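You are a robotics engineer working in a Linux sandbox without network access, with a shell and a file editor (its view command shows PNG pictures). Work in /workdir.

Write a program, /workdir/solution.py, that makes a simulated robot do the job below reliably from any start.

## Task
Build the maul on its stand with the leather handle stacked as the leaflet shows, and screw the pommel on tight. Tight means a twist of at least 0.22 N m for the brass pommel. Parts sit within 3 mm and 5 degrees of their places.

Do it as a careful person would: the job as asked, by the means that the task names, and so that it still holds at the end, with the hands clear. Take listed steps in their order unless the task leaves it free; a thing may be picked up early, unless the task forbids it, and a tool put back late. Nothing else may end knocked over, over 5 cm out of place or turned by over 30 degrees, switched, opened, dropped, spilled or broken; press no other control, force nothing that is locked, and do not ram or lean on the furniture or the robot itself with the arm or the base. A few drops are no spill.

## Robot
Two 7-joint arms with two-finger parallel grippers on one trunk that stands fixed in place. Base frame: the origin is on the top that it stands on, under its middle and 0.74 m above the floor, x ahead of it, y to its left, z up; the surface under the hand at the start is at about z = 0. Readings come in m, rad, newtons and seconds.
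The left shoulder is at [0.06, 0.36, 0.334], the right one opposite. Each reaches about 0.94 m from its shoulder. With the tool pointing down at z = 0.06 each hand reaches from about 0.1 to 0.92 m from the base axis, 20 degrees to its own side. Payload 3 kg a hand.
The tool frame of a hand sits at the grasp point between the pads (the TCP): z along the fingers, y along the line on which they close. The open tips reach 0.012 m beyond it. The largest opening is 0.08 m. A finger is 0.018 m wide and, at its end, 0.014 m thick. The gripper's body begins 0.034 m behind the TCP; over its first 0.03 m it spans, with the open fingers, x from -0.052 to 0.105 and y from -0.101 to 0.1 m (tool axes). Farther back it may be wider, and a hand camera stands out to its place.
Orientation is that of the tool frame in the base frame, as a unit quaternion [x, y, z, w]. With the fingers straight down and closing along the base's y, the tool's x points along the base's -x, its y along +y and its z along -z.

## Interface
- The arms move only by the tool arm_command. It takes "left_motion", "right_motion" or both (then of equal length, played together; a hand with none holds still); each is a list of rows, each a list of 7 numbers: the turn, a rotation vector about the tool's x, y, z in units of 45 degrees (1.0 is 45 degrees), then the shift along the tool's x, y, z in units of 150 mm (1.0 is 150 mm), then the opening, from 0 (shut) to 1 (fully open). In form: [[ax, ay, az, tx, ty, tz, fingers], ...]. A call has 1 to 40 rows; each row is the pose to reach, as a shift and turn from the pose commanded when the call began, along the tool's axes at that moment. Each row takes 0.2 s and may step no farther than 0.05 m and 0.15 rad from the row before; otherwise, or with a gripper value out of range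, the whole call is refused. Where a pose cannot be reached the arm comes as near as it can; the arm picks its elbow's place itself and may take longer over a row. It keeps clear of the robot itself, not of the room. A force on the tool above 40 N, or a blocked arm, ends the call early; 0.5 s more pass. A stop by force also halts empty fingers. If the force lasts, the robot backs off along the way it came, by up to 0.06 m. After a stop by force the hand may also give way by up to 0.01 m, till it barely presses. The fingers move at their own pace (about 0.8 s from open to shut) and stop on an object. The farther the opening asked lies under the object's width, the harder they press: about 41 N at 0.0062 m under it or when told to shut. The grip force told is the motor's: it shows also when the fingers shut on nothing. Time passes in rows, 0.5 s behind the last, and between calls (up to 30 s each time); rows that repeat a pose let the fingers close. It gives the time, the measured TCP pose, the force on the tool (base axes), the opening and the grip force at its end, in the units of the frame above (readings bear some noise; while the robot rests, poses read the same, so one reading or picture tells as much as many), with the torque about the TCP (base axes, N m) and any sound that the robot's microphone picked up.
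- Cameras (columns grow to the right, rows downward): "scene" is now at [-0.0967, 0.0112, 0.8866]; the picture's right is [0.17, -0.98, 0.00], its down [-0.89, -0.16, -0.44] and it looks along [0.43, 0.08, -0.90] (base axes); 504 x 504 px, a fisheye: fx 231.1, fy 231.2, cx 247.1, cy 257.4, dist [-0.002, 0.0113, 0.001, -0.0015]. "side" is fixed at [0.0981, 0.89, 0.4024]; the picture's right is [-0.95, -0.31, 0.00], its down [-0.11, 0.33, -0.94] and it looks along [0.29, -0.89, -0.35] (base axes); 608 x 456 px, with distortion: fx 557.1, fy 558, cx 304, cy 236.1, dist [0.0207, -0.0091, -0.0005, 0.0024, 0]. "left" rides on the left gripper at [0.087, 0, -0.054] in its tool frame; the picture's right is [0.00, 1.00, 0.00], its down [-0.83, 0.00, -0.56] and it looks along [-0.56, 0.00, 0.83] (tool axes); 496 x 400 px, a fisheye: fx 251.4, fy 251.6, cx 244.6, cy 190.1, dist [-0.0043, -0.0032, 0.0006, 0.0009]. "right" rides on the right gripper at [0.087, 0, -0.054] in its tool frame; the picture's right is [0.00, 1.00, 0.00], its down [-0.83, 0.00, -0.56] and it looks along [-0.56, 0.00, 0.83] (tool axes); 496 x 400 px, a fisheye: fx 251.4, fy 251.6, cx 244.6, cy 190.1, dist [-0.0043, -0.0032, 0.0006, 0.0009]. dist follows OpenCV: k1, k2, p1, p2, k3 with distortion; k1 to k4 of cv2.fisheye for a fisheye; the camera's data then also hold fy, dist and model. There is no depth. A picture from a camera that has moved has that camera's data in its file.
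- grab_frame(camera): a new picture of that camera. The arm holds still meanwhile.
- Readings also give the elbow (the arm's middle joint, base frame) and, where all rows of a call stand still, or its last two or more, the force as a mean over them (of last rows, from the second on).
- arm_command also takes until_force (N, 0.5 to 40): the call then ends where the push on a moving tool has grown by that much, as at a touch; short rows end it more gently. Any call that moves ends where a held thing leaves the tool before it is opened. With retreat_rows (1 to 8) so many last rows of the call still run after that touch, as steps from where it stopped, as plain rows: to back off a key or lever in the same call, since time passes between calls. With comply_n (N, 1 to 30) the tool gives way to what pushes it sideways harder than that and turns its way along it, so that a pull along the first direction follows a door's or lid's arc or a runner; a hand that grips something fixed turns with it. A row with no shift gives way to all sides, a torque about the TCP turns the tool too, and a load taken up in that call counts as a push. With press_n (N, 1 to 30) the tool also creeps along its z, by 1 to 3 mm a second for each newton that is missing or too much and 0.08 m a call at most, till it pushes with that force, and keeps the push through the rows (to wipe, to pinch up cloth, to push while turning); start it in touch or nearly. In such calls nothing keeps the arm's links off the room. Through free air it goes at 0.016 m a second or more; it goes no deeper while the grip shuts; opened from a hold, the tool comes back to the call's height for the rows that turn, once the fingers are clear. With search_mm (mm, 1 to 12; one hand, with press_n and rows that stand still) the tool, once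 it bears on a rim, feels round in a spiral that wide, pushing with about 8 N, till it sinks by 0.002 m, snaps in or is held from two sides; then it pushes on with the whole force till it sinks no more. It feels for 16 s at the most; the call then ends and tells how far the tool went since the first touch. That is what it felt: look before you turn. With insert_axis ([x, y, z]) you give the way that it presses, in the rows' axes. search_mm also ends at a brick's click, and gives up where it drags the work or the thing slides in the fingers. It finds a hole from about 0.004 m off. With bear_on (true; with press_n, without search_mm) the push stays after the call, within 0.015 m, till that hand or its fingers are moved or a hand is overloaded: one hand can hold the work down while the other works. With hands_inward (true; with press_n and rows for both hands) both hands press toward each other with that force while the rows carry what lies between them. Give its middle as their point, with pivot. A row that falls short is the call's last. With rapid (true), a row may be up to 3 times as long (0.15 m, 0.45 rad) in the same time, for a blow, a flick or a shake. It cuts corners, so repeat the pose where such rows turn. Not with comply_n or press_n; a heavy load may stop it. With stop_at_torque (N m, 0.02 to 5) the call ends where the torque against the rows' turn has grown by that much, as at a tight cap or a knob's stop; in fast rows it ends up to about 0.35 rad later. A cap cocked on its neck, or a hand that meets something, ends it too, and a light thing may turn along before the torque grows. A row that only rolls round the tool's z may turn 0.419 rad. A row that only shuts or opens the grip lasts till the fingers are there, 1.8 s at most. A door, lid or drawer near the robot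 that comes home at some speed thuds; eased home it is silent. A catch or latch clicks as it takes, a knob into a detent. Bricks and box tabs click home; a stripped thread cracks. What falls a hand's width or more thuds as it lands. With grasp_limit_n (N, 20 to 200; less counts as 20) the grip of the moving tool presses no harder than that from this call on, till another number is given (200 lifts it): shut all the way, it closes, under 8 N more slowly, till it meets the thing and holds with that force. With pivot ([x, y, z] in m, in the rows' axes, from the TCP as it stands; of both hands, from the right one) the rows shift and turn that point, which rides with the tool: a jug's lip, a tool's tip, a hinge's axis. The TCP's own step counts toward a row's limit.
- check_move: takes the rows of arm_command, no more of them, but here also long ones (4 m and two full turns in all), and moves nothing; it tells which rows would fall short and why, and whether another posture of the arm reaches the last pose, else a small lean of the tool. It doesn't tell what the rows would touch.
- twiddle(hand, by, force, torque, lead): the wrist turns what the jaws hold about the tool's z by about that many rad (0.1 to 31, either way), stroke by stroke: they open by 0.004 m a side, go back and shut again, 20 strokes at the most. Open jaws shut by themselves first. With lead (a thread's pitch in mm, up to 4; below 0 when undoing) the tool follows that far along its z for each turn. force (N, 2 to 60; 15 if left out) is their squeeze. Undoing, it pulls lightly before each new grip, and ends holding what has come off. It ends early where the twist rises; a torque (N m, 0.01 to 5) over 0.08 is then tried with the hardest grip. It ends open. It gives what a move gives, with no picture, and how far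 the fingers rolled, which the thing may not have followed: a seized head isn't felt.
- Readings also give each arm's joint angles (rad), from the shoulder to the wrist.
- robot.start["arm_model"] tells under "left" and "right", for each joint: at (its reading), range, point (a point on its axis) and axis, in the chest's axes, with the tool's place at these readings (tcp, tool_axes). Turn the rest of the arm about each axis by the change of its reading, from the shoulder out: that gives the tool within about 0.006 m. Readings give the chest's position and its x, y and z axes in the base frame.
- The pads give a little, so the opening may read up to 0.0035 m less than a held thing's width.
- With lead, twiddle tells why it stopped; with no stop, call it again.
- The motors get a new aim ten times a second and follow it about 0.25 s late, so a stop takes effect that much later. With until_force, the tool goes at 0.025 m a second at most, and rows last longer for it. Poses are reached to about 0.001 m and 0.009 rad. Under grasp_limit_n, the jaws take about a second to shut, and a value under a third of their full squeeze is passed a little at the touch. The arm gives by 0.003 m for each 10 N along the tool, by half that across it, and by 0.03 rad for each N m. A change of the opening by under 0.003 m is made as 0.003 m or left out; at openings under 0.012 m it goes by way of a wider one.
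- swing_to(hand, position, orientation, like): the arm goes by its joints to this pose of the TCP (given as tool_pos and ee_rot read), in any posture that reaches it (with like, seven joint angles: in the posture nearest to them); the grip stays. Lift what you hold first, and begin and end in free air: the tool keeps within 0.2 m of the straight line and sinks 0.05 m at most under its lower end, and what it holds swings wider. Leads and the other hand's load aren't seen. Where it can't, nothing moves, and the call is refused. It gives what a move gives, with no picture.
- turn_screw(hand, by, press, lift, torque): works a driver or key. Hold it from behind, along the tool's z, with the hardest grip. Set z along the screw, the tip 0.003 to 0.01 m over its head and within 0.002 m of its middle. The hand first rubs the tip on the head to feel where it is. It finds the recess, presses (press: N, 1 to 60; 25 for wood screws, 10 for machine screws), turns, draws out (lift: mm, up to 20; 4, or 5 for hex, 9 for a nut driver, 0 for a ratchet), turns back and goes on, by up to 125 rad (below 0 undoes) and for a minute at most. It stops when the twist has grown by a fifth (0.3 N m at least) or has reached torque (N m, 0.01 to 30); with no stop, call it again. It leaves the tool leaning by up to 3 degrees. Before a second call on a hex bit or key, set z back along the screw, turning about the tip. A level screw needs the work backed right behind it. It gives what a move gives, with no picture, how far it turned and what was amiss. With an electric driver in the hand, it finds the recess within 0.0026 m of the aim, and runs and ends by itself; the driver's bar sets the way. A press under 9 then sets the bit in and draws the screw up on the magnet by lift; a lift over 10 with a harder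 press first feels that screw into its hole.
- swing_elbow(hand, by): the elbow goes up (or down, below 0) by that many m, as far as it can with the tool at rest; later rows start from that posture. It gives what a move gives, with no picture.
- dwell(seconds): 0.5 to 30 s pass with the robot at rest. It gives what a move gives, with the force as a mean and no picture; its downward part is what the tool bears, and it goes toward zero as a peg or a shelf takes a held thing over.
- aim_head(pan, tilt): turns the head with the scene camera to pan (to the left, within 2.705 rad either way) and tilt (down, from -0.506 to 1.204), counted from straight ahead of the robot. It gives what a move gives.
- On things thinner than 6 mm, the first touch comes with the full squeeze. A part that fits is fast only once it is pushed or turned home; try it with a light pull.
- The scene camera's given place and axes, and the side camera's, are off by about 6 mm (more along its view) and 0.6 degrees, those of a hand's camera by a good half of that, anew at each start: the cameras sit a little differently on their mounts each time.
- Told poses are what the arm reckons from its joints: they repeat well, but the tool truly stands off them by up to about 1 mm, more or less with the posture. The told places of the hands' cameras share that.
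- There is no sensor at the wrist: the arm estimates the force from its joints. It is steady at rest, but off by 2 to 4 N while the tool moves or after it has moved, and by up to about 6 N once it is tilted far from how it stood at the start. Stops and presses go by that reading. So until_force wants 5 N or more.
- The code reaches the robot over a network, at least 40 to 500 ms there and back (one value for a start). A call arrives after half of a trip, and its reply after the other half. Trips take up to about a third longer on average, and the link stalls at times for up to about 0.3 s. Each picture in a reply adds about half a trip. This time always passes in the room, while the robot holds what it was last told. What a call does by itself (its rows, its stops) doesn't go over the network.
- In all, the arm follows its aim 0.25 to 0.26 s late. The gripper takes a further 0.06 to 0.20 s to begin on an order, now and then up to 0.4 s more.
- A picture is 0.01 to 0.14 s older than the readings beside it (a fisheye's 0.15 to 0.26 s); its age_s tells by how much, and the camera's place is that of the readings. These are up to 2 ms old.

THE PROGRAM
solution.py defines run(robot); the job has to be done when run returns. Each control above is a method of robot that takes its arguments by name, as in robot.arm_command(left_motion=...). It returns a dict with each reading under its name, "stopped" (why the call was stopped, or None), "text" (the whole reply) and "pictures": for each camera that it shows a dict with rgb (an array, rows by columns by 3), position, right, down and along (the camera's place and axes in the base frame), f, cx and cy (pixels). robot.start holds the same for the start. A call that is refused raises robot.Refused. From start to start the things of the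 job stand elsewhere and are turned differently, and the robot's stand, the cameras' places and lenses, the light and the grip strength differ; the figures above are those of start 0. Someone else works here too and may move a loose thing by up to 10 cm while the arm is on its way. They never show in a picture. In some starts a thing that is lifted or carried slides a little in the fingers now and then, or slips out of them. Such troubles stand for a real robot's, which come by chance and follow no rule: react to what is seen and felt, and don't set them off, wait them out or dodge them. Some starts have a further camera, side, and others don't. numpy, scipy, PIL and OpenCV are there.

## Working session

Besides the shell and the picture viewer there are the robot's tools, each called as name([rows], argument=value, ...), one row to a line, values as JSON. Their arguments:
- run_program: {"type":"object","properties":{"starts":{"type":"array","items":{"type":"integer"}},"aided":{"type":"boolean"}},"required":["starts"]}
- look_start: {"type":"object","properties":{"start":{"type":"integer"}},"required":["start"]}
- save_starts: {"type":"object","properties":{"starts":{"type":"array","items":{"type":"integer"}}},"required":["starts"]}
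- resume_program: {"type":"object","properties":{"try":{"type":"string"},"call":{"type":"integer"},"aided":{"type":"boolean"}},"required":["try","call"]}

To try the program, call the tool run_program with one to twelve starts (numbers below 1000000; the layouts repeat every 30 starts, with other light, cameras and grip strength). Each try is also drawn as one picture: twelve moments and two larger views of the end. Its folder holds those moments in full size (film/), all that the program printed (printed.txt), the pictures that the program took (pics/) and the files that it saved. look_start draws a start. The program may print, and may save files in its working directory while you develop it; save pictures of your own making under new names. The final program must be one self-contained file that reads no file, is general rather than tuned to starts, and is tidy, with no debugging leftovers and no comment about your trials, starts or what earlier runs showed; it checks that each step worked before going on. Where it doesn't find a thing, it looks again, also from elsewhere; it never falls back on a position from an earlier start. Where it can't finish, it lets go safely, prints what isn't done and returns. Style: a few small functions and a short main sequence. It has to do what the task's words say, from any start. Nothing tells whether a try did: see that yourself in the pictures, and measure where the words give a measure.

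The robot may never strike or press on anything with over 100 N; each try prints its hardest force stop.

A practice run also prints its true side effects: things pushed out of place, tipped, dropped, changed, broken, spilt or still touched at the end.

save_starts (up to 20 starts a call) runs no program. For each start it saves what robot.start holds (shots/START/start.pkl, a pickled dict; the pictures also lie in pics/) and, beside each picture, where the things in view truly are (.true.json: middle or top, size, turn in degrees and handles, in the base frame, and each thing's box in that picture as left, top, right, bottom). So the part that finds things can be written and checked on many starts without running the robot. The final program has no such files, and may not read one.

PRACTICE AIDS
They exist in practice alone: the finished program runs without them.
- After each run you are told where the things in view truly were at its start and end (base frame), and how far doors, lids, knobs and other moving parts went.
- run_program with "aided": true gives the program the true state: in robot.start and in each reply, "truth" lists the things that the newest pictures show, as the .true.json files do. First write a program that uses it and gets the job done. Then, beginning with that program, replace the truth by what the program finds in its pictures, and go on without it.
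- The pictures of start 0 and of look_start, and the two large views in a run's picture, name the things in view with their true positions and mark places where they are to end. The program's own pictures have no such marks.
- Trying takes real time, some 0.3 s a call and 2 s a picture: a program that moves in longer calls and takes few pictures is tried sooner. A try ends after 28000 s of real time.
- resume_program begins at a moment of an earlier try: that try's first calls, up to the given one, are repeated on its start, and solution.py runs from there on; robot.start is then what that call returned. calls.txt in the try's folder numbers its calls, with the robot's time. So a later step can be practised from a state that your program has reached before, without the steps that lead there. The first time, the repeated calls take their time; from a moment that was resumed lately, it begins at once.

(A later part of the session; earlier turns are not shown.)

View /workdir/v/m.png

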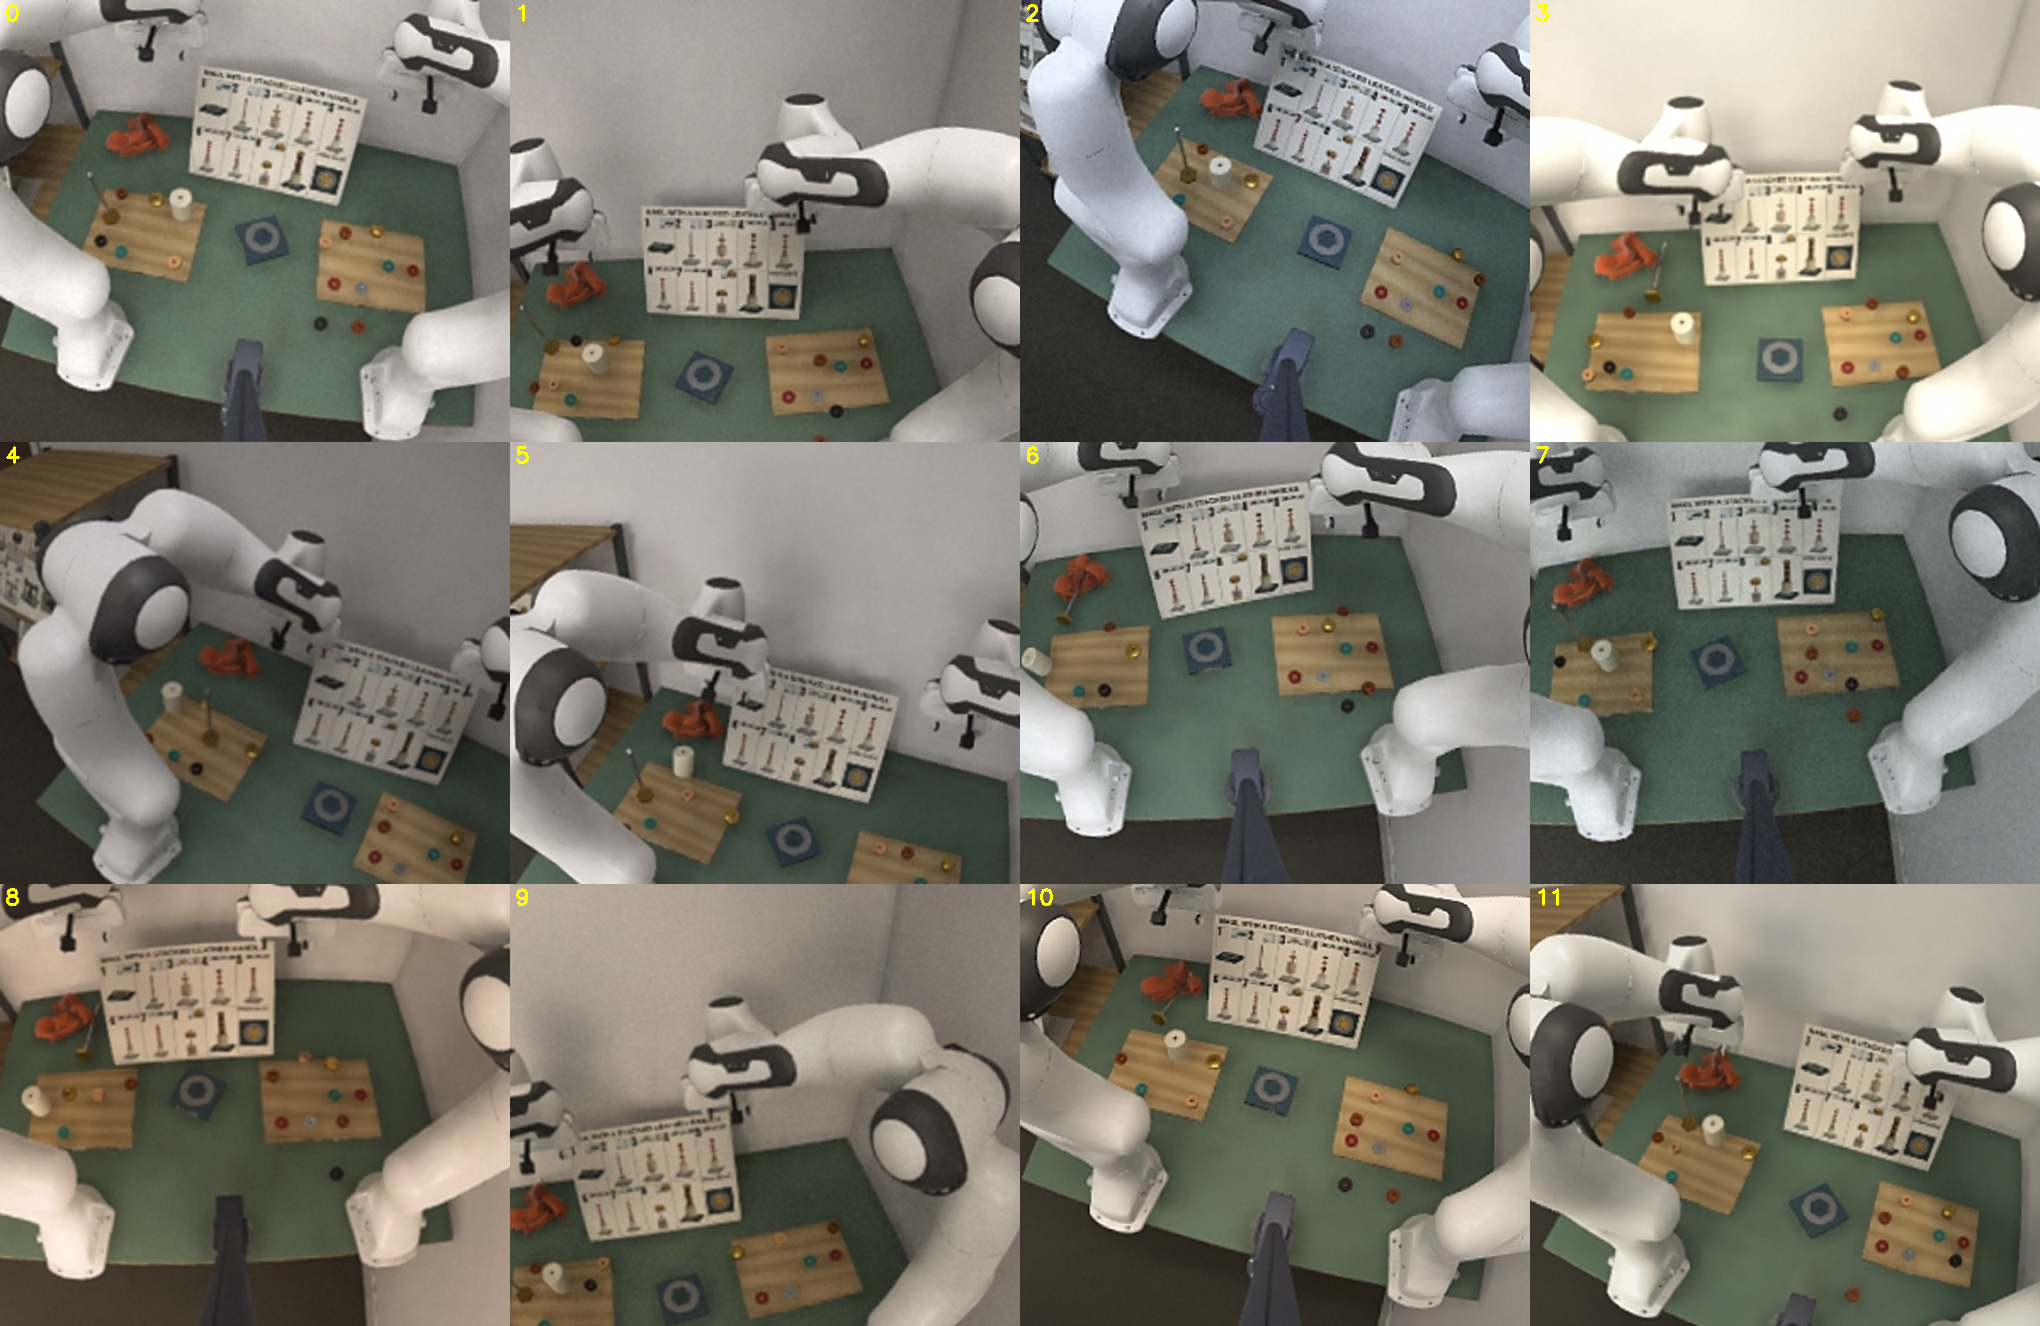

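```bash
cd /workdir; cat > /tmp/ls2.py <<'E'
import json,glob,pickle,sys
from collections import Counter
for s in range(30):
    th={}
    for f in glob.glob(f'shots/{s}/pics/*.true.json'):
        for t in json.load(open(f))['things']:
            th[(t['name'],tuple(t['centre']))]=t
    c=Counter(k[0] for k in th)
    print('==',s,len(th),{k.split()[0]+k.split()[-1][0]:v for k,v in sorted(c.items())})
    for k in sorted(th):
        t=th[k]
        if t['tilt']!=0 or t['name'] in('maul rod','maul stand','maul head') or 'pomm' in t['name']: print('   ',t['name'],t['centre'],t['size'] if 'pomm' in t['name'] else '',t['yaw'],'tilt',t['tilt'],t['foot_top_z'])
E
python3 /tmp/ls2.py
```

```text
== 0 16 {'blackd': 2, 'brassb': 1, 'maulh': 1, 'maulr': 1, 'mauls': 1, 'naturald': 2, 'reds': 2, 'steelw': 1, 'tand': 3, 'turquoises': 2}
    maul head [0.396, 0.223, 0.044]  44.0 tilt 0 [0.009, 0.079]
    maul rod [0.348, 0.41, 0.113]  13.0 tilt 0 [0.009, 0.216]
    maul stand [0.351, 0.009, 0.013]  -153.0 tilt 0 [0.0, 0.025]
== 1 16 {'blackd': 2, 'brassb': 1, 'maulh': 1, 'maulr': 1, 'mauls': 1, 'naturald': 2, 'reds': 2, 'steelw': 1, 'tand': 3, 'turquoises': 2}
    black leather disc [0.214, -0.241, 0.013]  -90.0 tilt 27 [0.0, 0.026]
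    brass bolster [0.442, 0.316, 0.014]  -94.0 tilt 25 [-0.001, 0.028]
    maul head [0.365, 0.345, 0.044]  -90.0 tilt 0 [0.009, 0.079]
    maul rod [0.416, 0.5, 0.113]  -25.0 tilt 0 [0.009, 0.216]
    maul stand [0.33, 0.07, 0.013]  62.0 tilt 0 [0.0, 0.025]
    tan leather disc [0.29, 0.527, 0.012]  -76.0 tilt 26 [-0.002, 0.027]
== 2 16 {'blackd': 2, 'brassb': 1, 'maulh': 1, 'maulr': 1, 'mauls': 1, 'naturald': 2, 'reds': 2, 'steelw': 1, 'tand': 3, 'turquoises': 2}
    maul head [0.359, 0.353, 0.044]  -90.0 tilt 0 [0.009, 0.079]
    maul rod [0.331, 0.44, 0.113]  57.0 tilt 0 [0.009, 0.216]
    maul stand [0.322, 0.042, 0.013]  -176.0 tilt 0 [0.0, 0.025]
== 3 16 {'blackd': 2, 'brassb': 1, 'maulh': 1, 'maulr': 1, 'mauls': 1, 'naturald': 2, 'reds': 2, 'steelw': 1, 'tand': 3, 'turquoises': 2}
    maul head [0.373, 0.165, 0.044]  -2.0 tilt 0 [0.009, 0.079]
    maul rod [0.581, 0.258, 0.014]  177.0 tilt 95 [-0.017, 0.045]
    maul stand [0.297, -0.068, 0.013]  85.0 tilt 0 [0.0, 0.025]
== 4 16 {'blackd': 2, 'brassb': 1, 'maulh': 1, 'maulr': 1, 'mauls': 1, 'naturald': 2, 'reds': 2, 'steelw': 1, 'tand': 3, 'turquoises': 2}
    maul head [0.395, 0.516, 0.044]  -171.0 tilt 0 [0.009, 0.079]
    maul rod [0.353, 0.368, 0.113]  98.0 tilt 0 [0.009, 0.216]
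    maul stand [0.33, 0.012, 0.013]  1.0 tilt 0 [0.0, 0.025]
    natural leather disc [0.44, 0.436, 0.014]  -74.0 tilt 31 [-0.002, 0.03]
    tan leather disc [0.207, -0.24, 0.011]  -3.0 tilt 19 [0.0, 0.023]
== 5 16 {'blackd': 2, 'brassb': 1, 'maulh': 1, 'maulr': 1, 'mauls': 1, 'naturald': 2, 'reds': 2, 'steelw': 1, 'tand': 3, 'turquoises': 2}
    black leather disc [0.216, 0.47, 0.013]  -164.0 tilt 31 [-0.002, 0.029]
    brass bolster [0.364, 0.232, 0.014]  -141.0 tilt 26 [-0.004, 0.032]
    maul head [0.458, 0.416, 0.041]  -52.0 tilt 15 [-0.003, 0.084]
    maul rod [0.332, 0.473, 0.113]  145.0 tilt 0 [0.009, 0.216]
    maul stand [0.354, 0.065, 0.013]  130.0 tilt 0 [0.0, 0.025]
    tan leather disc [0.214, 0.524, 0.012]  -100.0 tilt 25 [-0.001, 0.025]
== 6 16 {'blackd': 2, 'brassb': 1, 'maulh': 1, 'maulr': 1, 'mauls': 1, 'naturald': 2, 'reds': 2, 'steelw': 1, 'tand': 3, 'turquoises': 2}
    maul head [0.345, 0.538, 0.041]  -147.0 tilt 15 [-0.003, 0.084]
    maul rod [0.577, 0.465, 0.015]  -12.0 tilt 94 [-0.014, 0.045]
    maul stand [0.353, 0.08, 0.013]  -81.0 tilt 0 [0.0, 0.025]
    natural leather disc [0.214, 0.52, 0.012]  -134.0 tilt 24 [-0.002, 0.027]
    tan leather disc [0.445, 0.343, 0.013]  -69.0 tilt 29 [-0.003, 0.029]
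    tan leather disc [0.447, -0.283, 0.013]  84.0 tilt 26 [-0.001, 0.026]
== 7 16 {'blackd': 2, 'brassb': 1, 'maulh': 1, 'maulr': 1, 'mauls': 1, 'naturald': 2, 'reds': 2, 'steelw': 1, 'tand': 3, 'turquoises': 2}
    maul head [0.357, 0.352, 0.044]  -89.0 tilt 0 [0.009, 0.079]
    maul rod [0.416, 0.432, 0.113]  -128.0 tilt 0 [0.009, 0.216]
    maul stand [0.325, 0.07, 0.013]  -159.0 tilt 0 [0.0, 0.025]
== 8 16 {'blackd': 2, 'brassb': 1, 'maulh': 1, 'maulr': 1, 'mauls': 1, 'naturald': 2, 'reds': 2, 'steelw': 1, 'tand': 3, 'turquoises': 2}
    black leather disc [0.208, 0.423, 0.011]  -179.0 tilt 19 [0.0, 0.022]
    maul head [0.34, 0.49, 0.044]  21.0 tilt 0 [0.009, 0.079]
    maul rod [0.581, 0.376, 0.014]  -3.0 tilt 95 [-0.017, 0.045]
    maul stand [0.353, 0.069, 0.013]  -118.0 tilt 0 [0.0, 0.025]
    natural leather disc [0.446, -0.211, 0.013]  159.0 tilt 28 [-0.002, 0.028]
== 9 16 {'blackd': 2, 'brassb': 1, 'maulh': 1, 'maulr': 1, 'mauls': 1, 'naturald': 2, 'reds': 2, 'steelw': 1, 'tand': 3, 'turquoises': 2}
    brass bolster [0.255, 0.529, 0.012]  143.0 tilt 18 [-0.003, 0.026]
    maul head [0.377, 0.367, 0.044]  108.0 tilt 0 [0.009, 0.079]
    maul rod [0.353, 0.475, 0.113]  6.0 tilt 0 [0.009, 0.216]
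    maul stand [0.299, 0.057, 0.013]  7.0 tilt 0 [0.0, 0.025]
== 10 16 {'blackd': 2, 'brassb': 1, 'maulh': 1, 'maulr': 1, 'mauls': 1, 'naturald': 2, 'reds': 2, 'steelw': 1, 'tand': 3, 'turquoises': 2}
    black leather disc [0.209, 0.48, 0.011]  42.0 tilt 20 [-0.002, 0.025]
    maul head [0.392, 0.353, 0.044]  -17.0 tilt 0 [0.009, 0.079]
    maul rod [0.579, 0.435, 0.014]  -100.0 tilt 95 [-0.028, 0.056]
    maul stand [0.344, 0.087, 0.013]  -94.0 tilt 0 [0.0, 0.025]
== 11 16 {'blackd': 2, 'brassb': 1, 'maulh': 1, 'maulr': 1, 'mauls': 1, 'naturald': 2, 'reds': 2, 'steelw': 1, 'tand': 3, 'turquoises': 2}
    black leather disc [0.204, 0.439, 0.01]  4.0 tilt 17 [0.0, 0.021]
    maul head [0.414, 0.354, 0.044]  37.0 tilt 0 [0.009, 0.079]
    maul rod [0.43, 0.441, 0.113]  -21.0 tilt 0 [0.009, 0.216]
    maul stand [0.307, 0.029, 0.013]  48.0 tilt 0 [0.0, 0.025]
== 12 16 {'blackd': 2, 'brassb': 1, 'maulh': 1, 'maulr': 1, 'mauls': 1, 'naturald': 2, 'reds': 2, 'steelw': 1, 'tand': 3, 'turquoises': 2}
    maul head [0.277, 0.504, 0.044]  -67.0 tilt 0 [0.009, 0.079]
    maul rod [0.352, 0.351, 0.113]  -106.0 tilt 0 [0.009, 0.216]
    maul stand [0.3, 0.023, 0.013]  -70.0 tilt 0 [0.0, 0.025]
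== 13 16 {'blackd': 2, 'brassb': 1, 'maulh': 1, 'maulr': 1, 'mauls': 1, 'naturald': 2, 'reds': 2, 'steelw': 1, 'tand': 3, 'turquoises': 2}
    maul head [0.394, 0.266, 0.044]  -114.0 tilt 0 [0.009, 0.079]
    maul rod [0.318, 0.49, 0.113]  -5.0 tilt 0 [0.009, 0.216]
    maul stand [0.37, 0.023, 0.013]  6.0 tilt 0 [0.0, 0.025]
== 14 16 {'blackd': 2, 'brassb': 1, 'maulh': 1, 'maulr': 1, 'mauls': 1, 'naturald': 2, 'reds': 2, 'steelw': 1, 'tand': 3, 'turquoises': 2}
    maul head [0.451, 0.415, 0.041]  139.0 tilt 18 [-0.004, 0.087]
    maul rod [0.363, 0.456, 0.113]  -92.0 tilt 0 [0.009, 0.216]
    maul stand [0.312, 0.022, 0.013]  177.0 tilt 0 [0.0, 0.025]
== 15 16 {'blackd': 2, 'brassb': 1, 'maulh': 1, 'maulr': 1, 'mauls': 1, 'naturald': 2, 'reds': 2, 'steelw': 1, 'tand': 3, 'turquoises': 2}
    maul head [0.419, 0.387, 0.044]  176.0 tilt 0 [0.009, 0.079]
    maul rod [0.316, 0.383, 0.113]  155.0 tilt 0 [0.009, 0.216]
    maul stand [0.342, -0.069, 0.013]  19.0 tilt 0 [0.0, 0.025]
== 16 16 {'blackd': 2, 'brassb': 1, 'maulh': 1, 'maulr': 1, 'mauls': 1, 'naturald': 2, 'reds': 2, 'steelw': 1, 'tand': 3, 'turquoises': 2}
    maul head [0.407, 0.359, 0.044]  73.0 tilt 0 [0.009, 0.079]
    maul rod [0.325, 0.711, -0.015]  163.0 tilt 112 [-0.084, 0.054]
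    maul stand [0.341, 0.091, 0.013]  -82.0 tilt 0 [0.0, 0.025]
    natural leather disc [0.301, -0.388, 0.012]  101.0 tilt 23 [-0.001, 0.025]
    tan leather disc [0.206, 0.497, 0.011]  -76.0 tilt 21 [-0.001, 0.024]
== 17 16 {'blackd': 2, 'brassb': 1, 'maulh': 1, 'maulr': 1, 'mauls': 1, 'naturald': 2, 'reds': 2, 'steelw': 1, 'tand': 3, 'turquoises': 2}
    maul head [0.388, 0.39, 0.044]  -177.0 tilt 0 [0.009, 0.079]
    maul rod [0.273, 0.673, 0.002]  91.0 tilt 102 [-0.04, 0.045]
    maul stand [0.277, 0.024, 0.013]  -30.0 tilt 0 [0.0, 0.025]
== 18 16 {'blackd': 2, 'brassb': 1, 'maulh': 1, 'maulr': 1, 'mauls': 1, 'naturald': 2, 'reds': 2, 'steelw': 1, 'tand': 3, 'turquoises': 2}
    maul head [0.455, 0.415, 0.041]  23.0 tilt 17 [-0.003, 0.085]
    maul rod [0.365, 0.435, 0.113]  -90.0 tilt 0 [0.009, 0.216]
    maul stand [0.311, 0.071, 0.013]  -95.0 tilt 0 [0.0, 0.025]
    tan leather disc [0.214, -0.325, 0.013]  84.0 tilt 27 [-0.001, 0.026]
    tan leather disc [0.215, 0.518, 0.013]  -72.0 tilt 26 [-0.003, 0.028]
== 19 16 {'blackd': 2, 'brassb': 1, 'maulh': 1, 'maulr': 1, 'mauls': 1, 'naturald': 2, 'reds': 2, 'steelw': 1, 'tand': 3, 'turquoises': 2}
    brass bolster [0.444, 0.211, 0.011]  106.0 tilt 17 [-0.002, 0.024]
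    maul head [0.358, 0.159, 0.044]  -90.0 tilt 0 [0.009, 0.079]
    maul rod [0.364, 0.333, 0.113]  89.0 tilt 0 [0.009, 0.216]
    maul stand [0.358, -0.196, 0.013]  153.0 tilt 0 [0.0, 0.025]
    natural leather disc [0.207, 0.322, 0.013]  125.0 tilt 27 [-0.003, 0.029]
== 20 16 {'blackd': 2, 'brassb': 1, 'maulh': 1, 'maulr': 1, 'mauls': 1, 'naturald': 2, 'reds': 2, 'steelw': 1, 'tand': 3, 'turquoises': 2}
    brass bolster [0.443, 0.388, 0.012]  -128.0 tilt 18 [-0.003, 0.026]
    maul head [0.377, 0.527, 0.044]  1.0 tilt 0 [0.009, 0.079]
    maul rod [0.357, 0.382, 0.113]  165.0 tilt 0 [0.009, 0.216]
    maul stand [0.306, 0.077, 0.013]  -79.0 tilt 0 [0.0, 0.025]
    natural leather disc [0.443, 0.479, 0.013]  -179.0 tilt 29 [-0.001, 0.027]
== 21 16 {'blackd': 2, 'brassb': 1, 'maulh': 1, 'maulr': 1, 'mauls': 1, 'naturald': 2, 'reds': 2, 'steelw': 1, 'tand': 3, 'turquoises': 2}
    black leather disc [0.211, -0.344, 0.012]  164.0 tilt 23 [-0.002, 0.025]
    maul head [0.353, 0.351, 0.044]  -94.0 tilt 0 [0.009, 0.079]
    maul rod [0.419, 0.48, 0.113]  55.0 tilt 0 [0.009, 0.216]
    maul stand [0.346, 0.037, 0.013]  -143.0 tilt 0 [0.0, 0.025]
    natural leather disc [0.208, 0.5, 0.011]  -174.0 tilt 21 [-0.001, 0.024]
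    tan leather disc [0.392, -0.392, 0.011]  53.0 tilt 19 [-0.002, 0.024]
== 22 16 {'blackd': 2, 'brassb': 1, 'maulh': 1, 'maulr': 1, 'mauls': 1, 'naturald': 2, 'reds': 2, 'steelw': 1, 'tand': 3, 'turquoises': 2}
    maul head [0.435, 0.364, 0.044]  -123.0 tilt 0 [0.009, 0.079]
    maul rod [0.385, 0.484, 0.113]  137.0 tilt 0 [0.009, 0.216]
    maul stand [0.336, 0.099, 0.013]  91.0 tilt 0 [0.0, 0.025]
== 23 16 {'blackd': 2, 'brassb': 1, 'maulh': 1, 'maulr': 1, 'mauls': 1, 'naturald': 2, 'reds': 2, 'steelw': 1, 'tand': 3, 'turquoises': 2}
    maul head [0.334, 0.363, 0.044]  -89.0 tilt 0 [0.009, 0.079]
    maul rod [0.587, 0.369, 0.014]  98.0 tilt 95 [-0.027, 0.056]
    maul stand [0.326, -0.059, 0.013]  81.0 tilt 0 [0.0, 0.025]
    tan leather disc [0.21, -0.231, 0.011]  172.0 tilt 21 [-0.001, 0.024]
    tan leather disc [0.248, -0.483, 0.014]  -68.0 tilt 34 [-0.003, 0.031]
== 24 16 {'blackd': 2, 'brassb': 1, 'maulh': 1, 'maulr': 1, 'mauls': 1, 'naturald': 2, 'reds': 2, 'steelw': 1, 'tand': 3, 'turquoises': 2}
    black leather disc [0.206, -0.381, 0.011]  -64.0 tilt 18 [-0.002, 0.023]
    brass bolster [0.453, 0.304, 0.011]  -123.0 tilt 16 [-0.002, 0.024]
    maul head [0.367, 0.258, 0.044]  117.0 tilt 0 [0.009, 0.079]
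    maul rod [0.362, 0.631, 0.0]  5.0 tilt 103 [-0.055, 0.056]
    maul stand [0.356, 0.009, 0.013]  160.0 tilt 0 [0.0, 0.025]
== 25 16 {'blackd': 2, 'brassb': 1, 'maulh': 1, 'maulr': 1, 'mauls': 1, 'naturald': 2, 'reds': 2, 'steelw': 1, 'tand': 3, 'turquoises': 2}
    black leather disc [0.212, 0.515, 0.011]  172.0 tilt 20 [-0.002, 0.025]
    brass bolster [0.442, 0.38, 0.014]  -73.0 tilt 24 [-0.002, 0.03]
    maul head [0.386, 0.519, 0.041]  -2.0 tilt 17 [-0.001, 0.083]
    maul rod [0.357, 0.311, 0.113]  153.0 tilt 0 [0.009, 0.216]
    maul stand [0.363, 0.022, 0.013]  14.0 tilt 0 [0.0, 0.025]
== 26 16 {'blackd': 2, 'brassb': 1, 'maulh': 1, 'maulr': 1, 'mauls': 1, 'naturald': 2, 'reds': 2, 'steelw': 1, 'tand': 3, 'turquoises': 2}
    maul head [0.226, 0.492, 0.044]  -71.0 tilt 0 [0.009, 0.079]
    maul rod [0.569, 0.508, 0.014]  -85.0 tilt 95 [-0.027, 0.056]
    maul stand [0.33, 0.049, 0.013]  113.0 tilt 0 [0.0, 0.025]
== 27 16 {'blackd': 2, 'brassb': 1, 'maulh': 1, 'maulr': 1, 'mauls': 1, 'naturald': 2, 'reds': 2, 'steelw': 1, 'tand': 3, 'turquoises': 2}
    maul head [0.398, 0.292, 0.041]  64.0 tilt 18 [-0.004, 0.086]
    maul rod [0.354, 0.391, 0.113]  -123.0 tilt 0 [0.009, 0.216]
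    maul stand [0.257, -0.024, 0.013]  -31.0 tilt 0 [0.0, 0.025]
== 28 16 {'blackd': 2, 'brassb': 1, 'maulh': 1, 'maulr': 1, 'mauls': 1, 'naturald': 2, 'reds': 2, 'steelw': 1, 'tand': 3, 'turquoises': 2}
    black leather disc [0.21, -0.354, 0.013]  -102.0 tilt 29 [-0.001, 0.028]
    maul head [0.381, 0.233, 0.044]  -2.0 tilt 0 [0.009, 0.079]
    maul rod [0.381, 0.372, 0.113]  -123.0 tilt 0 [0.009, 0.216]
    maul stand [0.345, -0.02, 0.013]  -73.0 tilt 0 [0.0, 0.025]
    natural leather disc [0.454, 0.278, 0.011]  88.0 tilt 18 [0.0, 0.022]
== 29 16 {'blackd': 2, 'brassb': 1, 'maulh': 1, 'maulr': 1, 'mauls': 1, 'naturald': 2, 'reds': 2, 'steelw': 1, 'tand': 3, 'turquoises': 2}
    black leather disc [0.445, 0.496, 0.013]  84.0 tilt 28 [-0.001, 0.027]
    brass bolster [0.443, 0.394, 0.013]  -103.0 tilt 23 [-0.002, 0.028]
    maul head [0.363, 0.352, 0.044]  -91.0 tilt 0 [0.009, 0.079]
    maul rod [0.346, 0.516, 0.113]  14.0 tilt 0 [0.009, 0.216]
    maul stand [0.335, 0.014, 0.013]  -64.0 tilt 0 [0.0, 0.025]
```

```bash
cd /workdir; python3 -c "
import cv2,numpy as np
ims=[]
for s in range(12,30):
    im=cv2.imread(f'shots/{s}/pics/000_scene.png')
    im=cv2.resize(im[130:400,90:430],None,fx=1.2,fy=1.2,interpolation=cv2.INTER_CUBIC)
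    cv2.putText(im,str(s),(5,20),0,0.7,(0,255,255),2)
    ims.append(im)
ims+= [ims[0]*0]*2
cv2.imwrite('v/m.png',np.vstack([np.hstack(ims[i*5:i*5+5]) for i in range(4)]))
"
```

```text
(no output)
```

View /workdir/v/m.png

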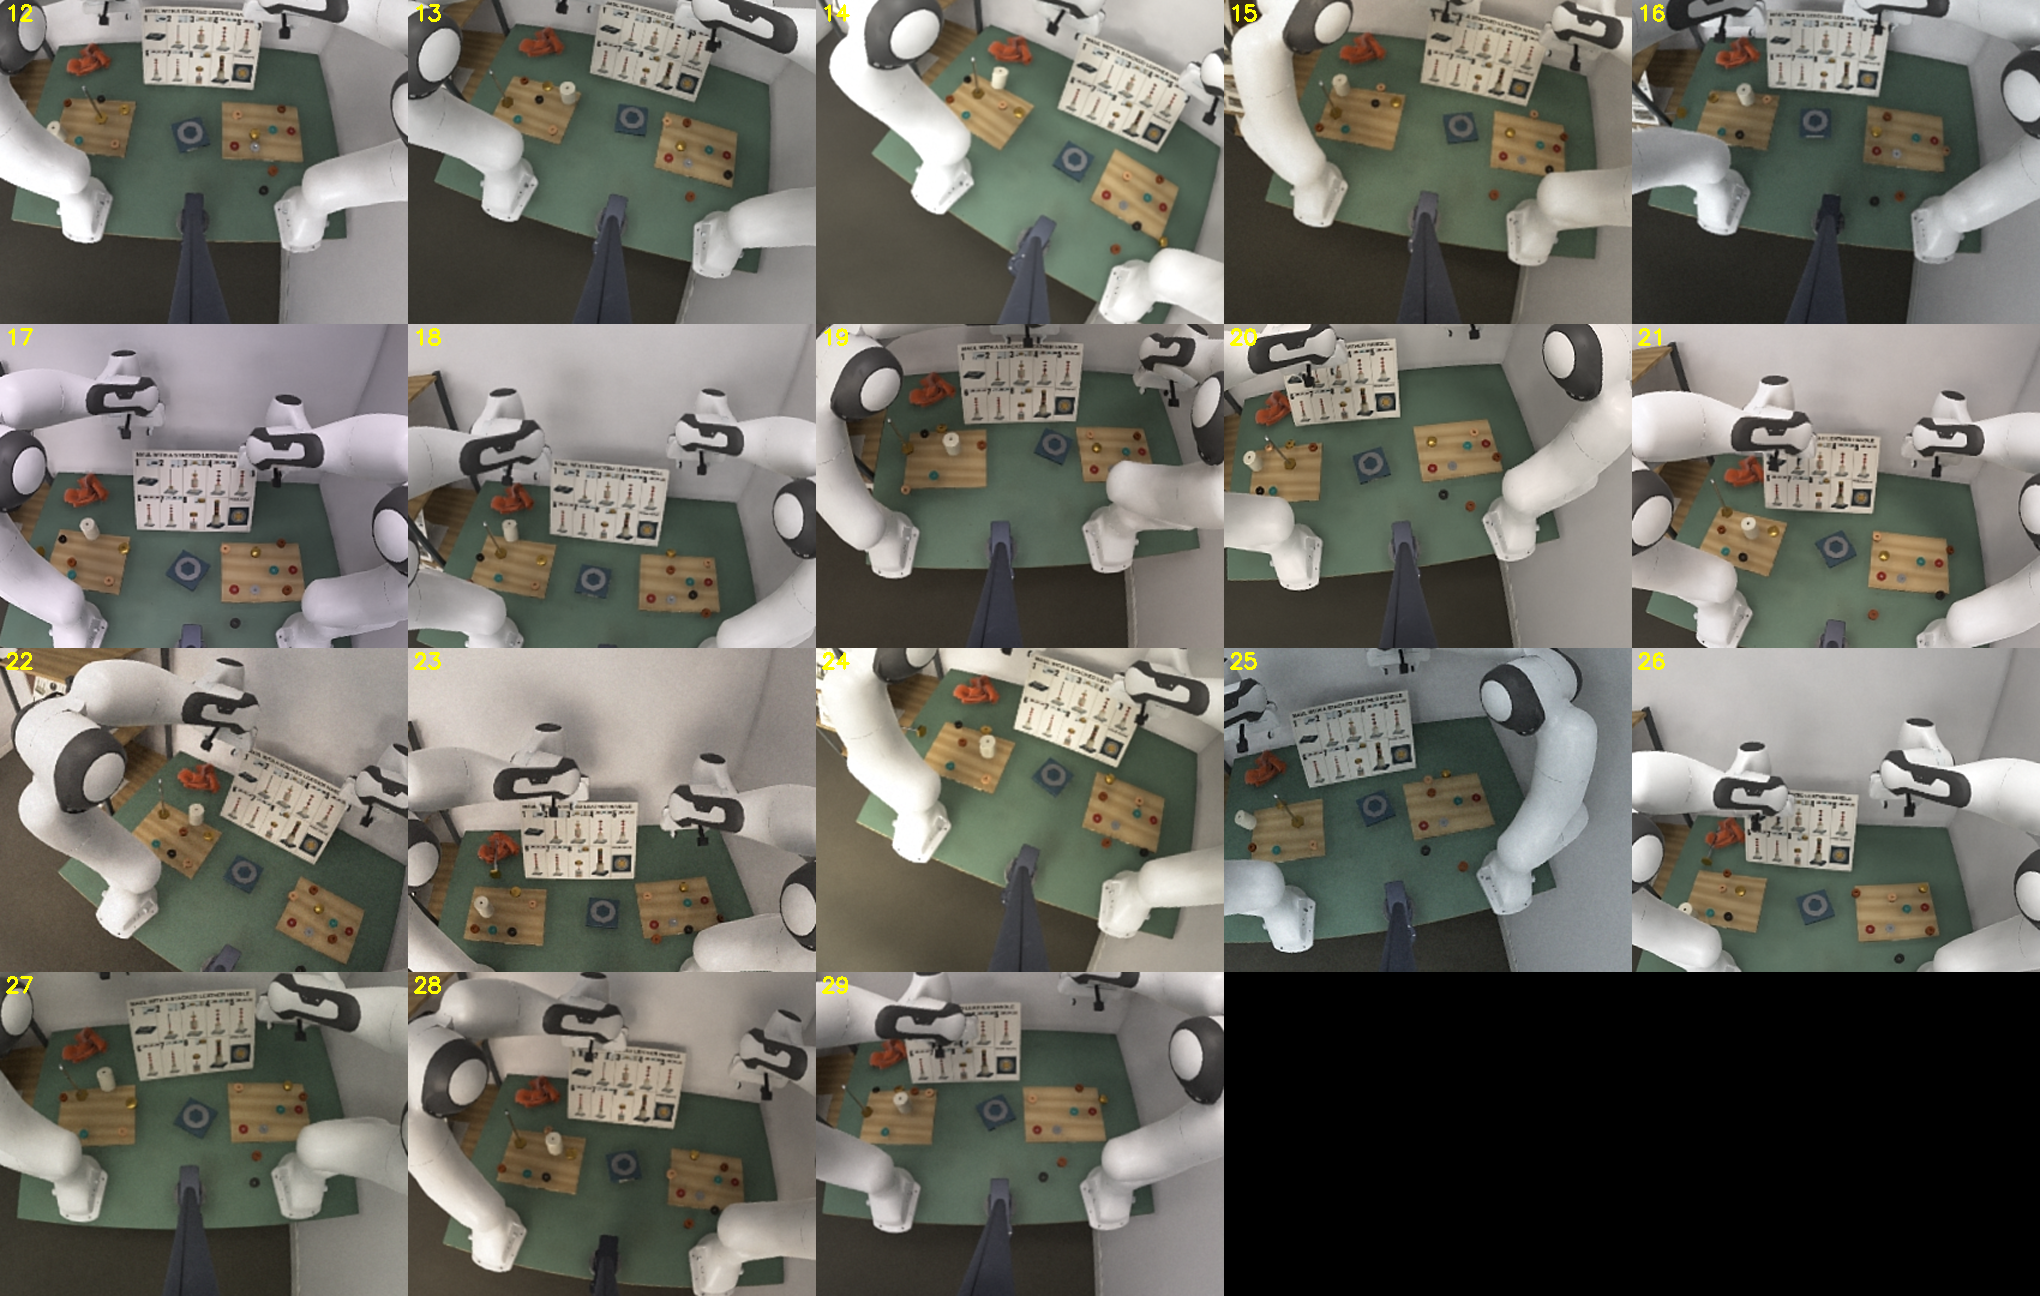

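```bash
cd /workdir; cat > base.py <<'E'
import numpy as np, cv2, time, os, sys, pickle
from scipy.spatial.transform import Rotation as Rot

def frame(yaw=0.0, pitch=0.0):
    """tool down, camera side toward -x at yaw 0; pitch>0 swings the fingers forward (away from camera side)"""
    return Rot.from_euler('z', yaw).as_matrix() @ Rot.from_euler('y', -pitch).as_matrix() @ np.diag([-1.0, 1, -1])

class Arm:
    def __init__(s, robot, side):
        s.robot, s.side, s.grip = robot, side, 1.0
        s.take(robot.start)
    def take(s, r):
        s.r = r
        s.p = np.array(r[s.side+'_tool_pos']); s.R = Rot.from_quat(r[s.side+'_ee_rot']).as_matrix()
        s.w = r[s.side+'_width']; s.f = np.array(r[s.side+'_contact_force']); s.q=np.array(r[s.side+'_joint angles'])
        return r
    def rows(s, p, R, step=0.045, turn=0.14):
        d = s.R.T @ (np.asarray(p) - s.p); a = Rot.from_matrix(s.R.T @ R).as_rotvec()
        n = max(1, int(np.ceil(max(np.linalg.norm(d)/step, np.linalg.norm(a)/turn))))
        return [[*(a*k/n/(np.pi/4)), *(d*k/n/0.15), s.grip] for k in range(1, n+1)]
    def move(s, p, R=None, step=0.045, turn=0.14, **kw):
        rows = s.rows(p, s.R if R is None else R, step, turn)
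        while len(rows) > 40:
            s.take(s.robot.arm_command(**{s.side+'_motion': [[float(x) for x in r] for r in rows[:40]]}, **kw))
            rows = s.rows(p, s.R if R is None else R, step, turn)
        return s.take(s.robot.arm_command(**{s.side+'_motion': [[float(x) for x in r] for r in rows]}, **kw))
    def fingers(s, g, **kw):
        s.grip = g
        return s.take(s.robot.arm_command(**{s.side+'_motion': [[0,0,0,0,0,0,g]]}, **kw))
E
cat base.py > solution.py; cat >> solution.py <<'E'

def run(robot):
    print(os.getcwd(), os.listdir('.'), [m for m in dir(robot) if not m.startswith('_')])
    R = Arm(robot,'right'); L = Arm(robot,'left')
    t=time.time()
    r = L.move([0.40,0.40,0.36], frame(0,0)); print(r['text'], list(r['pictures']), time.time()-t)
    print(r.get('truth'))
    R.take(r)
    for y in (-0.06,0.02,0.10,0.18):
        r = R.move([0.50,y,0.20], frame(0,0.3)); print(R.p, list(r['pictures']), time.time()-t)
        r = robot.grab_frame(camera='right'); print(r['text'], list(r['pictures']), time.time()-t)
    for y in (0.18,0.10,0.02,-0.06):
        r = R.move([0.47,y,0.10], frame(0,0.3)); print(R.p, list(r['pictures']), time.time()-t)
        r = robot.grab_frame(camera='right'); print(r['text'], list(r['pictures']), time.time()-t)
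E
```

```text
(no output)
```

look_start(start=16)

```text
time: 0.0
left_tool_pos: [0.4504, 0.3323, 0.329]
left_ee_rot: [-0.001, 1.0, 0.0, 0.001]
left_contact_force: [0.0, 0.0, 0.0]
left_ft_torque: [0.0, 0.0, 0.0]
left_width: 0.0801
left_grasp_force: 0.0
left_joint angles: [0.052, -0.478, 0.017, 2.562, 0.009, 1.056, 0.065]
left_elbow: [-0.0121, 0.3619, 0.6532]
right_tool_pos: [0.5421, -0.0664, 0.3101]
right_ee_rot: [-0.001, 1.0, -0.001, 0.0]
right_contact_force: [0.0, 0.0, 0.0]
right_ft_torque: [0.0, 0.0, 0.0]
right_width: 0.0801
right_grasp_force: 0.0
right_joint angles: [0.466, 0.072, 0.084, 2.039, -0.009, 1.033, 0.553]
right_elbow: [0.15, -0.3069, 0.6431]
chest position: [-0.0, -0.0001, 0.3341]
chest axes: [[1.0, 0.0, 0.0], [0.0, 1.0, 0.0], [0.0, 0.0, 1.0]]
head pan, tilt: [0.147, 1.201]
pictures: runs/003_start16/pics/000_scene.png, runs/003_start16/pics/000_right.png, runs/003_start16/pics/000_left.png, runs/003_start16/pics/000_side.png
```

```bash
cd /workdir; cat > geo.py <<'E'
import numpy as np, cv2, json, pickle
def rays(c, uv):
    uv = np.asarray(uv, float).reshape(-1, 2)
    K = np.array([[c['f'],0,c['cx']],[0,c.get('fy',c['f']),c['cy']],[0,0,1.]])
    if c.get('model')=='fisheye':
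        x = (uv - [K[0,2],K[1,2]])/[K[0,0],K[1,1]]
        td = np.linalg.norm(x,axis=1); t = td.copy(); k=c['dist']
        for _ in range(8): t = td/(1+k[0]*t**2+k[1]*t**4+k[2]*t**6+k[3]*t**8)
        d = np.c_[x/np.maximum(td,1e-9)[:,None]*np.sin(t)[:,None], np.cos(t)]
    else:
        x = cv2.undistortPoints(uv[:,None], K, np.array(c['dist']))[:,0]
        d = np.c_[x, np.ones(len(x))]; d/=np.linalg.norm(d,axis=1)[:,None]
    return d @ np.array([c['right'],c['down'],c['along']])
def project(c, P):
    P = np.asarray(P,float); sh=P.shape[:-1]
    d = (P.reshape(-1,3)-c['position']) @ np.array([c['right'],c['down'],c['along']]).T
    K = np.array([[c['f'],0,c['cx']],[0,c.get('fy',c['f']),c['cy']],[0,0,1.]])
    if c.get('model')=='fisheye':
        r = np.hypot(d[:,0],d[:,1]); t=np.arctan2(r,d[:,2]); k=c['dist']
        td = t*(1+k[0]*t**2+k[1]*t**4+k[2]*t**6+k[3]*t**8)
        uv = d[:,:2]*(td/np.maximum(r,1e-12))[:,None]*[K[0,0],K[1,1]]+[K[0,2],K[1,2]]
    else:
        uv = cv2.projectPoints(d,np.zeros(3),np.zeros(3),K,np.array(c['dist']))[0][:,0]
    return uv.reshape(*sh,2)
def onz(c, uv, z):
    d = rays(c,uv); return c['position'] + d*((z-c['position'][2])/d[:,2])[:,None]
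def tri(cs, uvs):
    A=np.zeros((3,3)); b=np.zeros(3)
    for c,uv in zip(cs,uvs):
        d=rays(c,uv)[0]; M=np.eye(3)-np.outer(d,d); A+=M; b+=M@c['position']
    return np.linalg.solve(A,b)
def ortho(c, x0,x1,y0,y1,z,res):
    xs=np.arange(x1,x0,-res); ys=np.arange(y1,y0,-res)
    X,Y=np.meshgrid(xs,ys,indexing='ij')
    uv=project(c,np.stack([X,Y,np.full_like(X,z)],-1)).astype(np.float32)
    return cv2.remap(c['rgb'],uv[...,0],uv[...,1],cv2.INTER_CUBIC)
def start(s): return pickle.load(open(f'/workdir/shots/{s}/start.pkl','rb'))
def load(path):
    c=json.load(open(path[:-4]+'.json'))
    for k in ('position','right','down','along','dist'): c[k]=np.array(c[k])
    c['rgb']=cv2.imread(path)[...,::-1].copy(); return c
def save(name, rgb, k=1):
    if k!=1: rgb=cv2.resize(rgb,None,fx=k,fy=k,interpolation=cv2.INTER_CUBIC)
    cv2.imwrite('/workdir/v/'+name+'.png', rgb[...,::-1])
E
python3 -c "
from geo import *
d=start(0)['pictures']; c=d['scene']; s=d['side']
print(onz(c,[[222,214],[311,231]],0))
print(tri([c,s],[[326,168],[222,102]]), tri([c,d['right']],[[326,168],[362,249]]),tri([c,d['left']],[[227,149],[167,251]]))
print('table', onz(c,[[166,176],[380,207],[389,360],[112,315]],0))
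print('wall?', onz(d['right'],[[92,178],[250,177]],0), onz(d['left'],[[399,170],[250,167]],0))
"
```

```text
[[ 5.33333502e-01  2.44061871e-01  1.11022302e-16]
 [ 5.13846474e-01 -1.83732456e-01  0.00000000e+00]]
[ 0.64268492 -0.18662323  0.26508855] [ 0.65134113 -0.18465018  0.26879195] [0.66505257 0.23152651 0.28173973]
table [[ 7.56367992e-01  6.32811431e-01  0.00000000e+00]
 [ 7.63098148e-01 -5.88779254e-01  0.00000000e+00]
 [-3.92518268e-02 -5.81396797e-01  1.11022302e-16]
 [-4.76702451e-02  6.14613064e-01 -1.11022302e-16]]
wall? [[ 0.74412393 -0.59495587  0.        ]
 [ 0.74474637 -0.26856961  0.        ]] [[0.7419582  0.61641249 0.        ]
 [0.74289182 0.30167135 0.        ]]
```

View /workdir/runs/003_start16/pics/000_side.png

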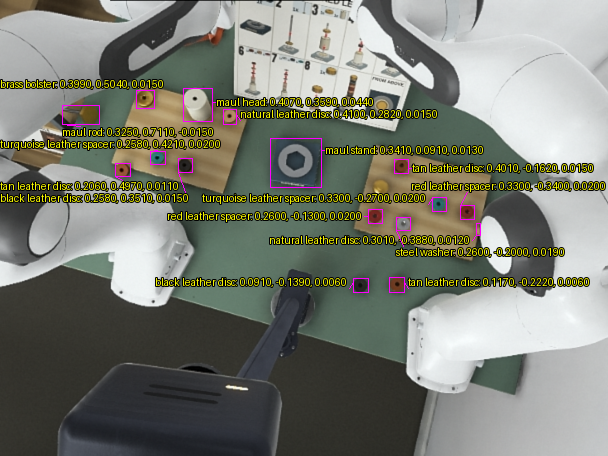

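View /workdir/runs/003_start16/pics/000_scene.png

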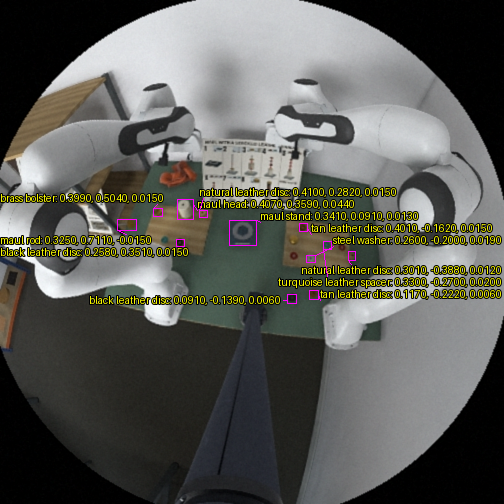

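```bash
cd /workdir; cat base.py > solution.py; cat >> solution.py <<'E'

def run(robot):
    print(os.getcwd(), os.listdir('.'), [m for m in dir(robot) if not m.startswith('_')], os.path.exists('/workdir/geo.py'))
    R = Arm(robot,'right'); L = Arm(robot,'left')
    t=time.time()
    r = L.move([0.45,0.45,0.38], frame(0,0)); print(r['text'], list(r['pictures']), time.time()-t)
    print(r.get('truth'))
    R.take(r)
    R.move([0.5,-0.2,0.33], frame(0,0.54))
    for y in (-0.12,-0.05,0.03,0.11,0.18):
        r = R.move([0.577,y,0.253], frame(0,0.54)); print(R.p, list(r['pictures']), time.time()-t)
        r = robot.grab_frame(camera='right'); print( list(r['pictures']), time.time()-t)
    print(r['text'])
    for y in (0.18,0.11,0.03,-0.05,-0.12):
        r = R.move([0.522,y,0.133], frame(0,0.54)); print(R.p, list(r['pictures']), time.time()-t)
        r = robot.grab_frame(camera='right'); print( list(r['pictures']), time.time()-t)
E
```

```text
(no output)
```

run_program(starts=[0], aided=true)

```text
start 0: the program ran to its end; ended at 22 s after 22 calls; force stops 0; side effects: none; picture: runs/004_start0/film.png
truly, at the start (base frame, m): maul stand middle [0.351, 0.009, 0.013], turned -153.0 degrees; maul rod middle [0.348, 0.41, 0.113], turned 13.0 degrees; maul head middle [0.396, 0.223, 0.044], turned 44.0 degrees; brass bolster middle [0.42, 0.302, 0.015], turned -80.0 degrees; black leather disc middle [0.161, -0.158, 0.006], turned 16.0 degrees; turquoise leather spacer middle [0.251, 0.349, 0.02], turned -91.0 degrees; tan leather disc middle [0.407, -0.202, 0.015], turned -15.0 degrees; natural leather disc middle [0.25, 0.209, 0.015], turned -91.0 degrees; red leather spacer middle [0.26, -0.18, 0.02], turned -90.0 degrees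; tan leather disc middle [0.421, 0.403, 0.015], turned 78.0 degrees; red leather spacer middle [0.33, -0.39, 0.02], turned -90.0 degrees; natural leather disc middle [0.369, -0.15, 0.015], turned 174.0 degrees; tan leather disc middle [0.165, -0.251, 0.006], turned 180.0 degrees; turquoise leather spacer middle [0.33, -0.32, 0.02], turned -90.0 degrees; black leather disc middle [0.273, 0.414, 0.015], turned -57.0 degrees; steel washer middle [0.26, -0.25, 0.019], turned -90.0 degrees
truly, at the end (base frame, m): maul stand middle [0.351, 0.009, 0.013], turned -153.0 degrees; maul rod middle [0.348, 0.41, 0.113], turned 13.0 degrees; maul head middle [0.396, 0.223, 0.044], turned 44.0 degrees; brass bolster middle [0.42, 0.302, 0.015], turned -80.0 degrees; black leather disc middle [0.161, -0.158, 0.006], turned 16.0 degrees; turquoise leather spacer middle [0.251, 0.349, 0.02], turned -91.0 degrees; tan leather disc middle [0.407, -0.202, 0.015], turned -15.0 degrees; natural leather disc middle [0.25, 0.209, 0.015], turned -91.0 degrees; red leather spacer middle [0.26, -0.18, 0.02], turned -90.0 degrees; tan leather disc middle [0.421, 0.403, 0.015], turned 78.0 degrees; red leather spacer middle [0.33, -0.39, 0.02], turned -90.0 degrees; natural leather disc middle [0.369, -0.15, 0.015], turned 174.0 degrees; tan leather disc middle [0.165, -0.251, 0.006], turned 180.0 degrees; turquoise leather spacer middle [0.33, -0.32, 0.02], turned -90.0 degrees; black leather disc middle [0.273, 0.414, 0.015], turned -57.0 degrees; steel washer middle [0.26, -0.25, 0.019], turned -90.0 degrees
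-0.158, 0.006], 'size': [0.033, 0.033, 0.012], 'yaw': 16.0, 'tilt': 0, 'foot_top_z': [0.0, 0.012]}, {'name': 'turquoise leather spacer', 'centre': [0.251, 0.349, 0.02], 'size': [0.033, 0.033, 0.005], 'yaw': -91.0, 'tilt': 0, 'foot_top_z': [0.017, 0.022]}, {'name': 'tan leather disc', 'centre': [0.407, -0.202, 0.015], 'size': [0.033, 0.033, 0.012], 'yaw': -15.0, 'tilt': 0, 'foot_top_z': [0.009, 0.021]}, {'name': 'natural leather disc', 'centre': [0.25, 0.209, 0.015], 'size': [0.033, 0.033, 0.012], 'yaw': -91.0, 'tilt': 0, 'foot_top_z': [0.009, 0.021]}, {'name': 'red leather spacer', 'centre': [0.26, -0.18, 0.02], 'size': [0.033, 0.033, 0.005], 'yaw': -90.0, 'tilt': 0, 'foot_top_z': [0.017, 0.022]}, {'name': 'tan leather disc', 'centre': [0.421, 0.403, 0.015], 'size': [0.033, 0.033, 0.012], 'yaw': 78.0, 'tilt': 0, 'foot_top_z': [0.009, 0.021]}, {'name': 'red leather spacer', 'centre': [0.33, -0.39, 0.02], 'size': [0.033, 0.033, 0.005], 'yaw': -90.0, 'tilt': 0, 'foot_top_z': [0.017, 0.022]}, {'name': 'natural leather disc', 'centre': [0.369, -0.15, 0.015], 'size': [0.033, 0.033, 0.012], 'yaw': 174.0, 'tilt': 0, 'foot_top_z': [0.009, 0.021]}, {'name': 'tan leather disc', 'centre': [0.165, -0.251, 0.006], 'size': [0.033, 0.033, 0.012], 'yaw': 180.0, 'tilt': 0, 'foot_top_z': [0.0, 0.012]}, {'name': 'turquoise leather spacer', 'centre': [0.33, -0.32, 0.02], 'size': [0.033, 0.033, 0.005], 'yaw': -90.0, 'tilt': 0, 'foot_top_z': [0.017, 0.022]}, {'name': 'black leather disc', 'centre': [0.273, 0.414, 0.015], 'size': [0.033, 0.033, 0.012], 'yaw': -57.0, 'tilt': 0, 'foot_top_z': [0.009, 0.021]}, {'name': 'steel washer', 'centre': [0.26, -0.25, 0.019], 'size': [0.033, 0.033, 0.003], 'yaw': -90.0, 'tilt': 0, 'foot_top_z': [0.017, 0.02]}]
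[ 0.5775 -0.1208  0.2528] [] 2.896315813064575
['right'] 3.84065580368042
[ 0.5755 -0.0498  0.2519] [] 4.566908359527588
['right'] 5.345550537109375
[0.5766 0.0303 0.2525] [] 6.034764766693115
['right'] 6.834357976913452
[0.5761 0.1099 0.2531] [] 7.546587705612183
['right'] 8.466938495635986
[0.5776 0.1799 0.2536] [] 9.020694732666016
['right'] 9.724469184875488
taken
[0.5219 0.1801 0.1333] [] 10.30813193321228
['right'] 10.950250148773193
[0.5214 0.1099 0.1327] [] 11.437270641326904
['right'] 12.113639831542969
[0.5223 0.0309 0.1337] [] 12.744393587112427
['right'] 13.436269998550415
[ 0.522  -0.051   0.1324] [] 14.085137844085693
['right'] 14.854493618011475
[ 0.5218 -0.1201  0.1336] [] 15.428106546401978
['right'] 16.112430810928345
```

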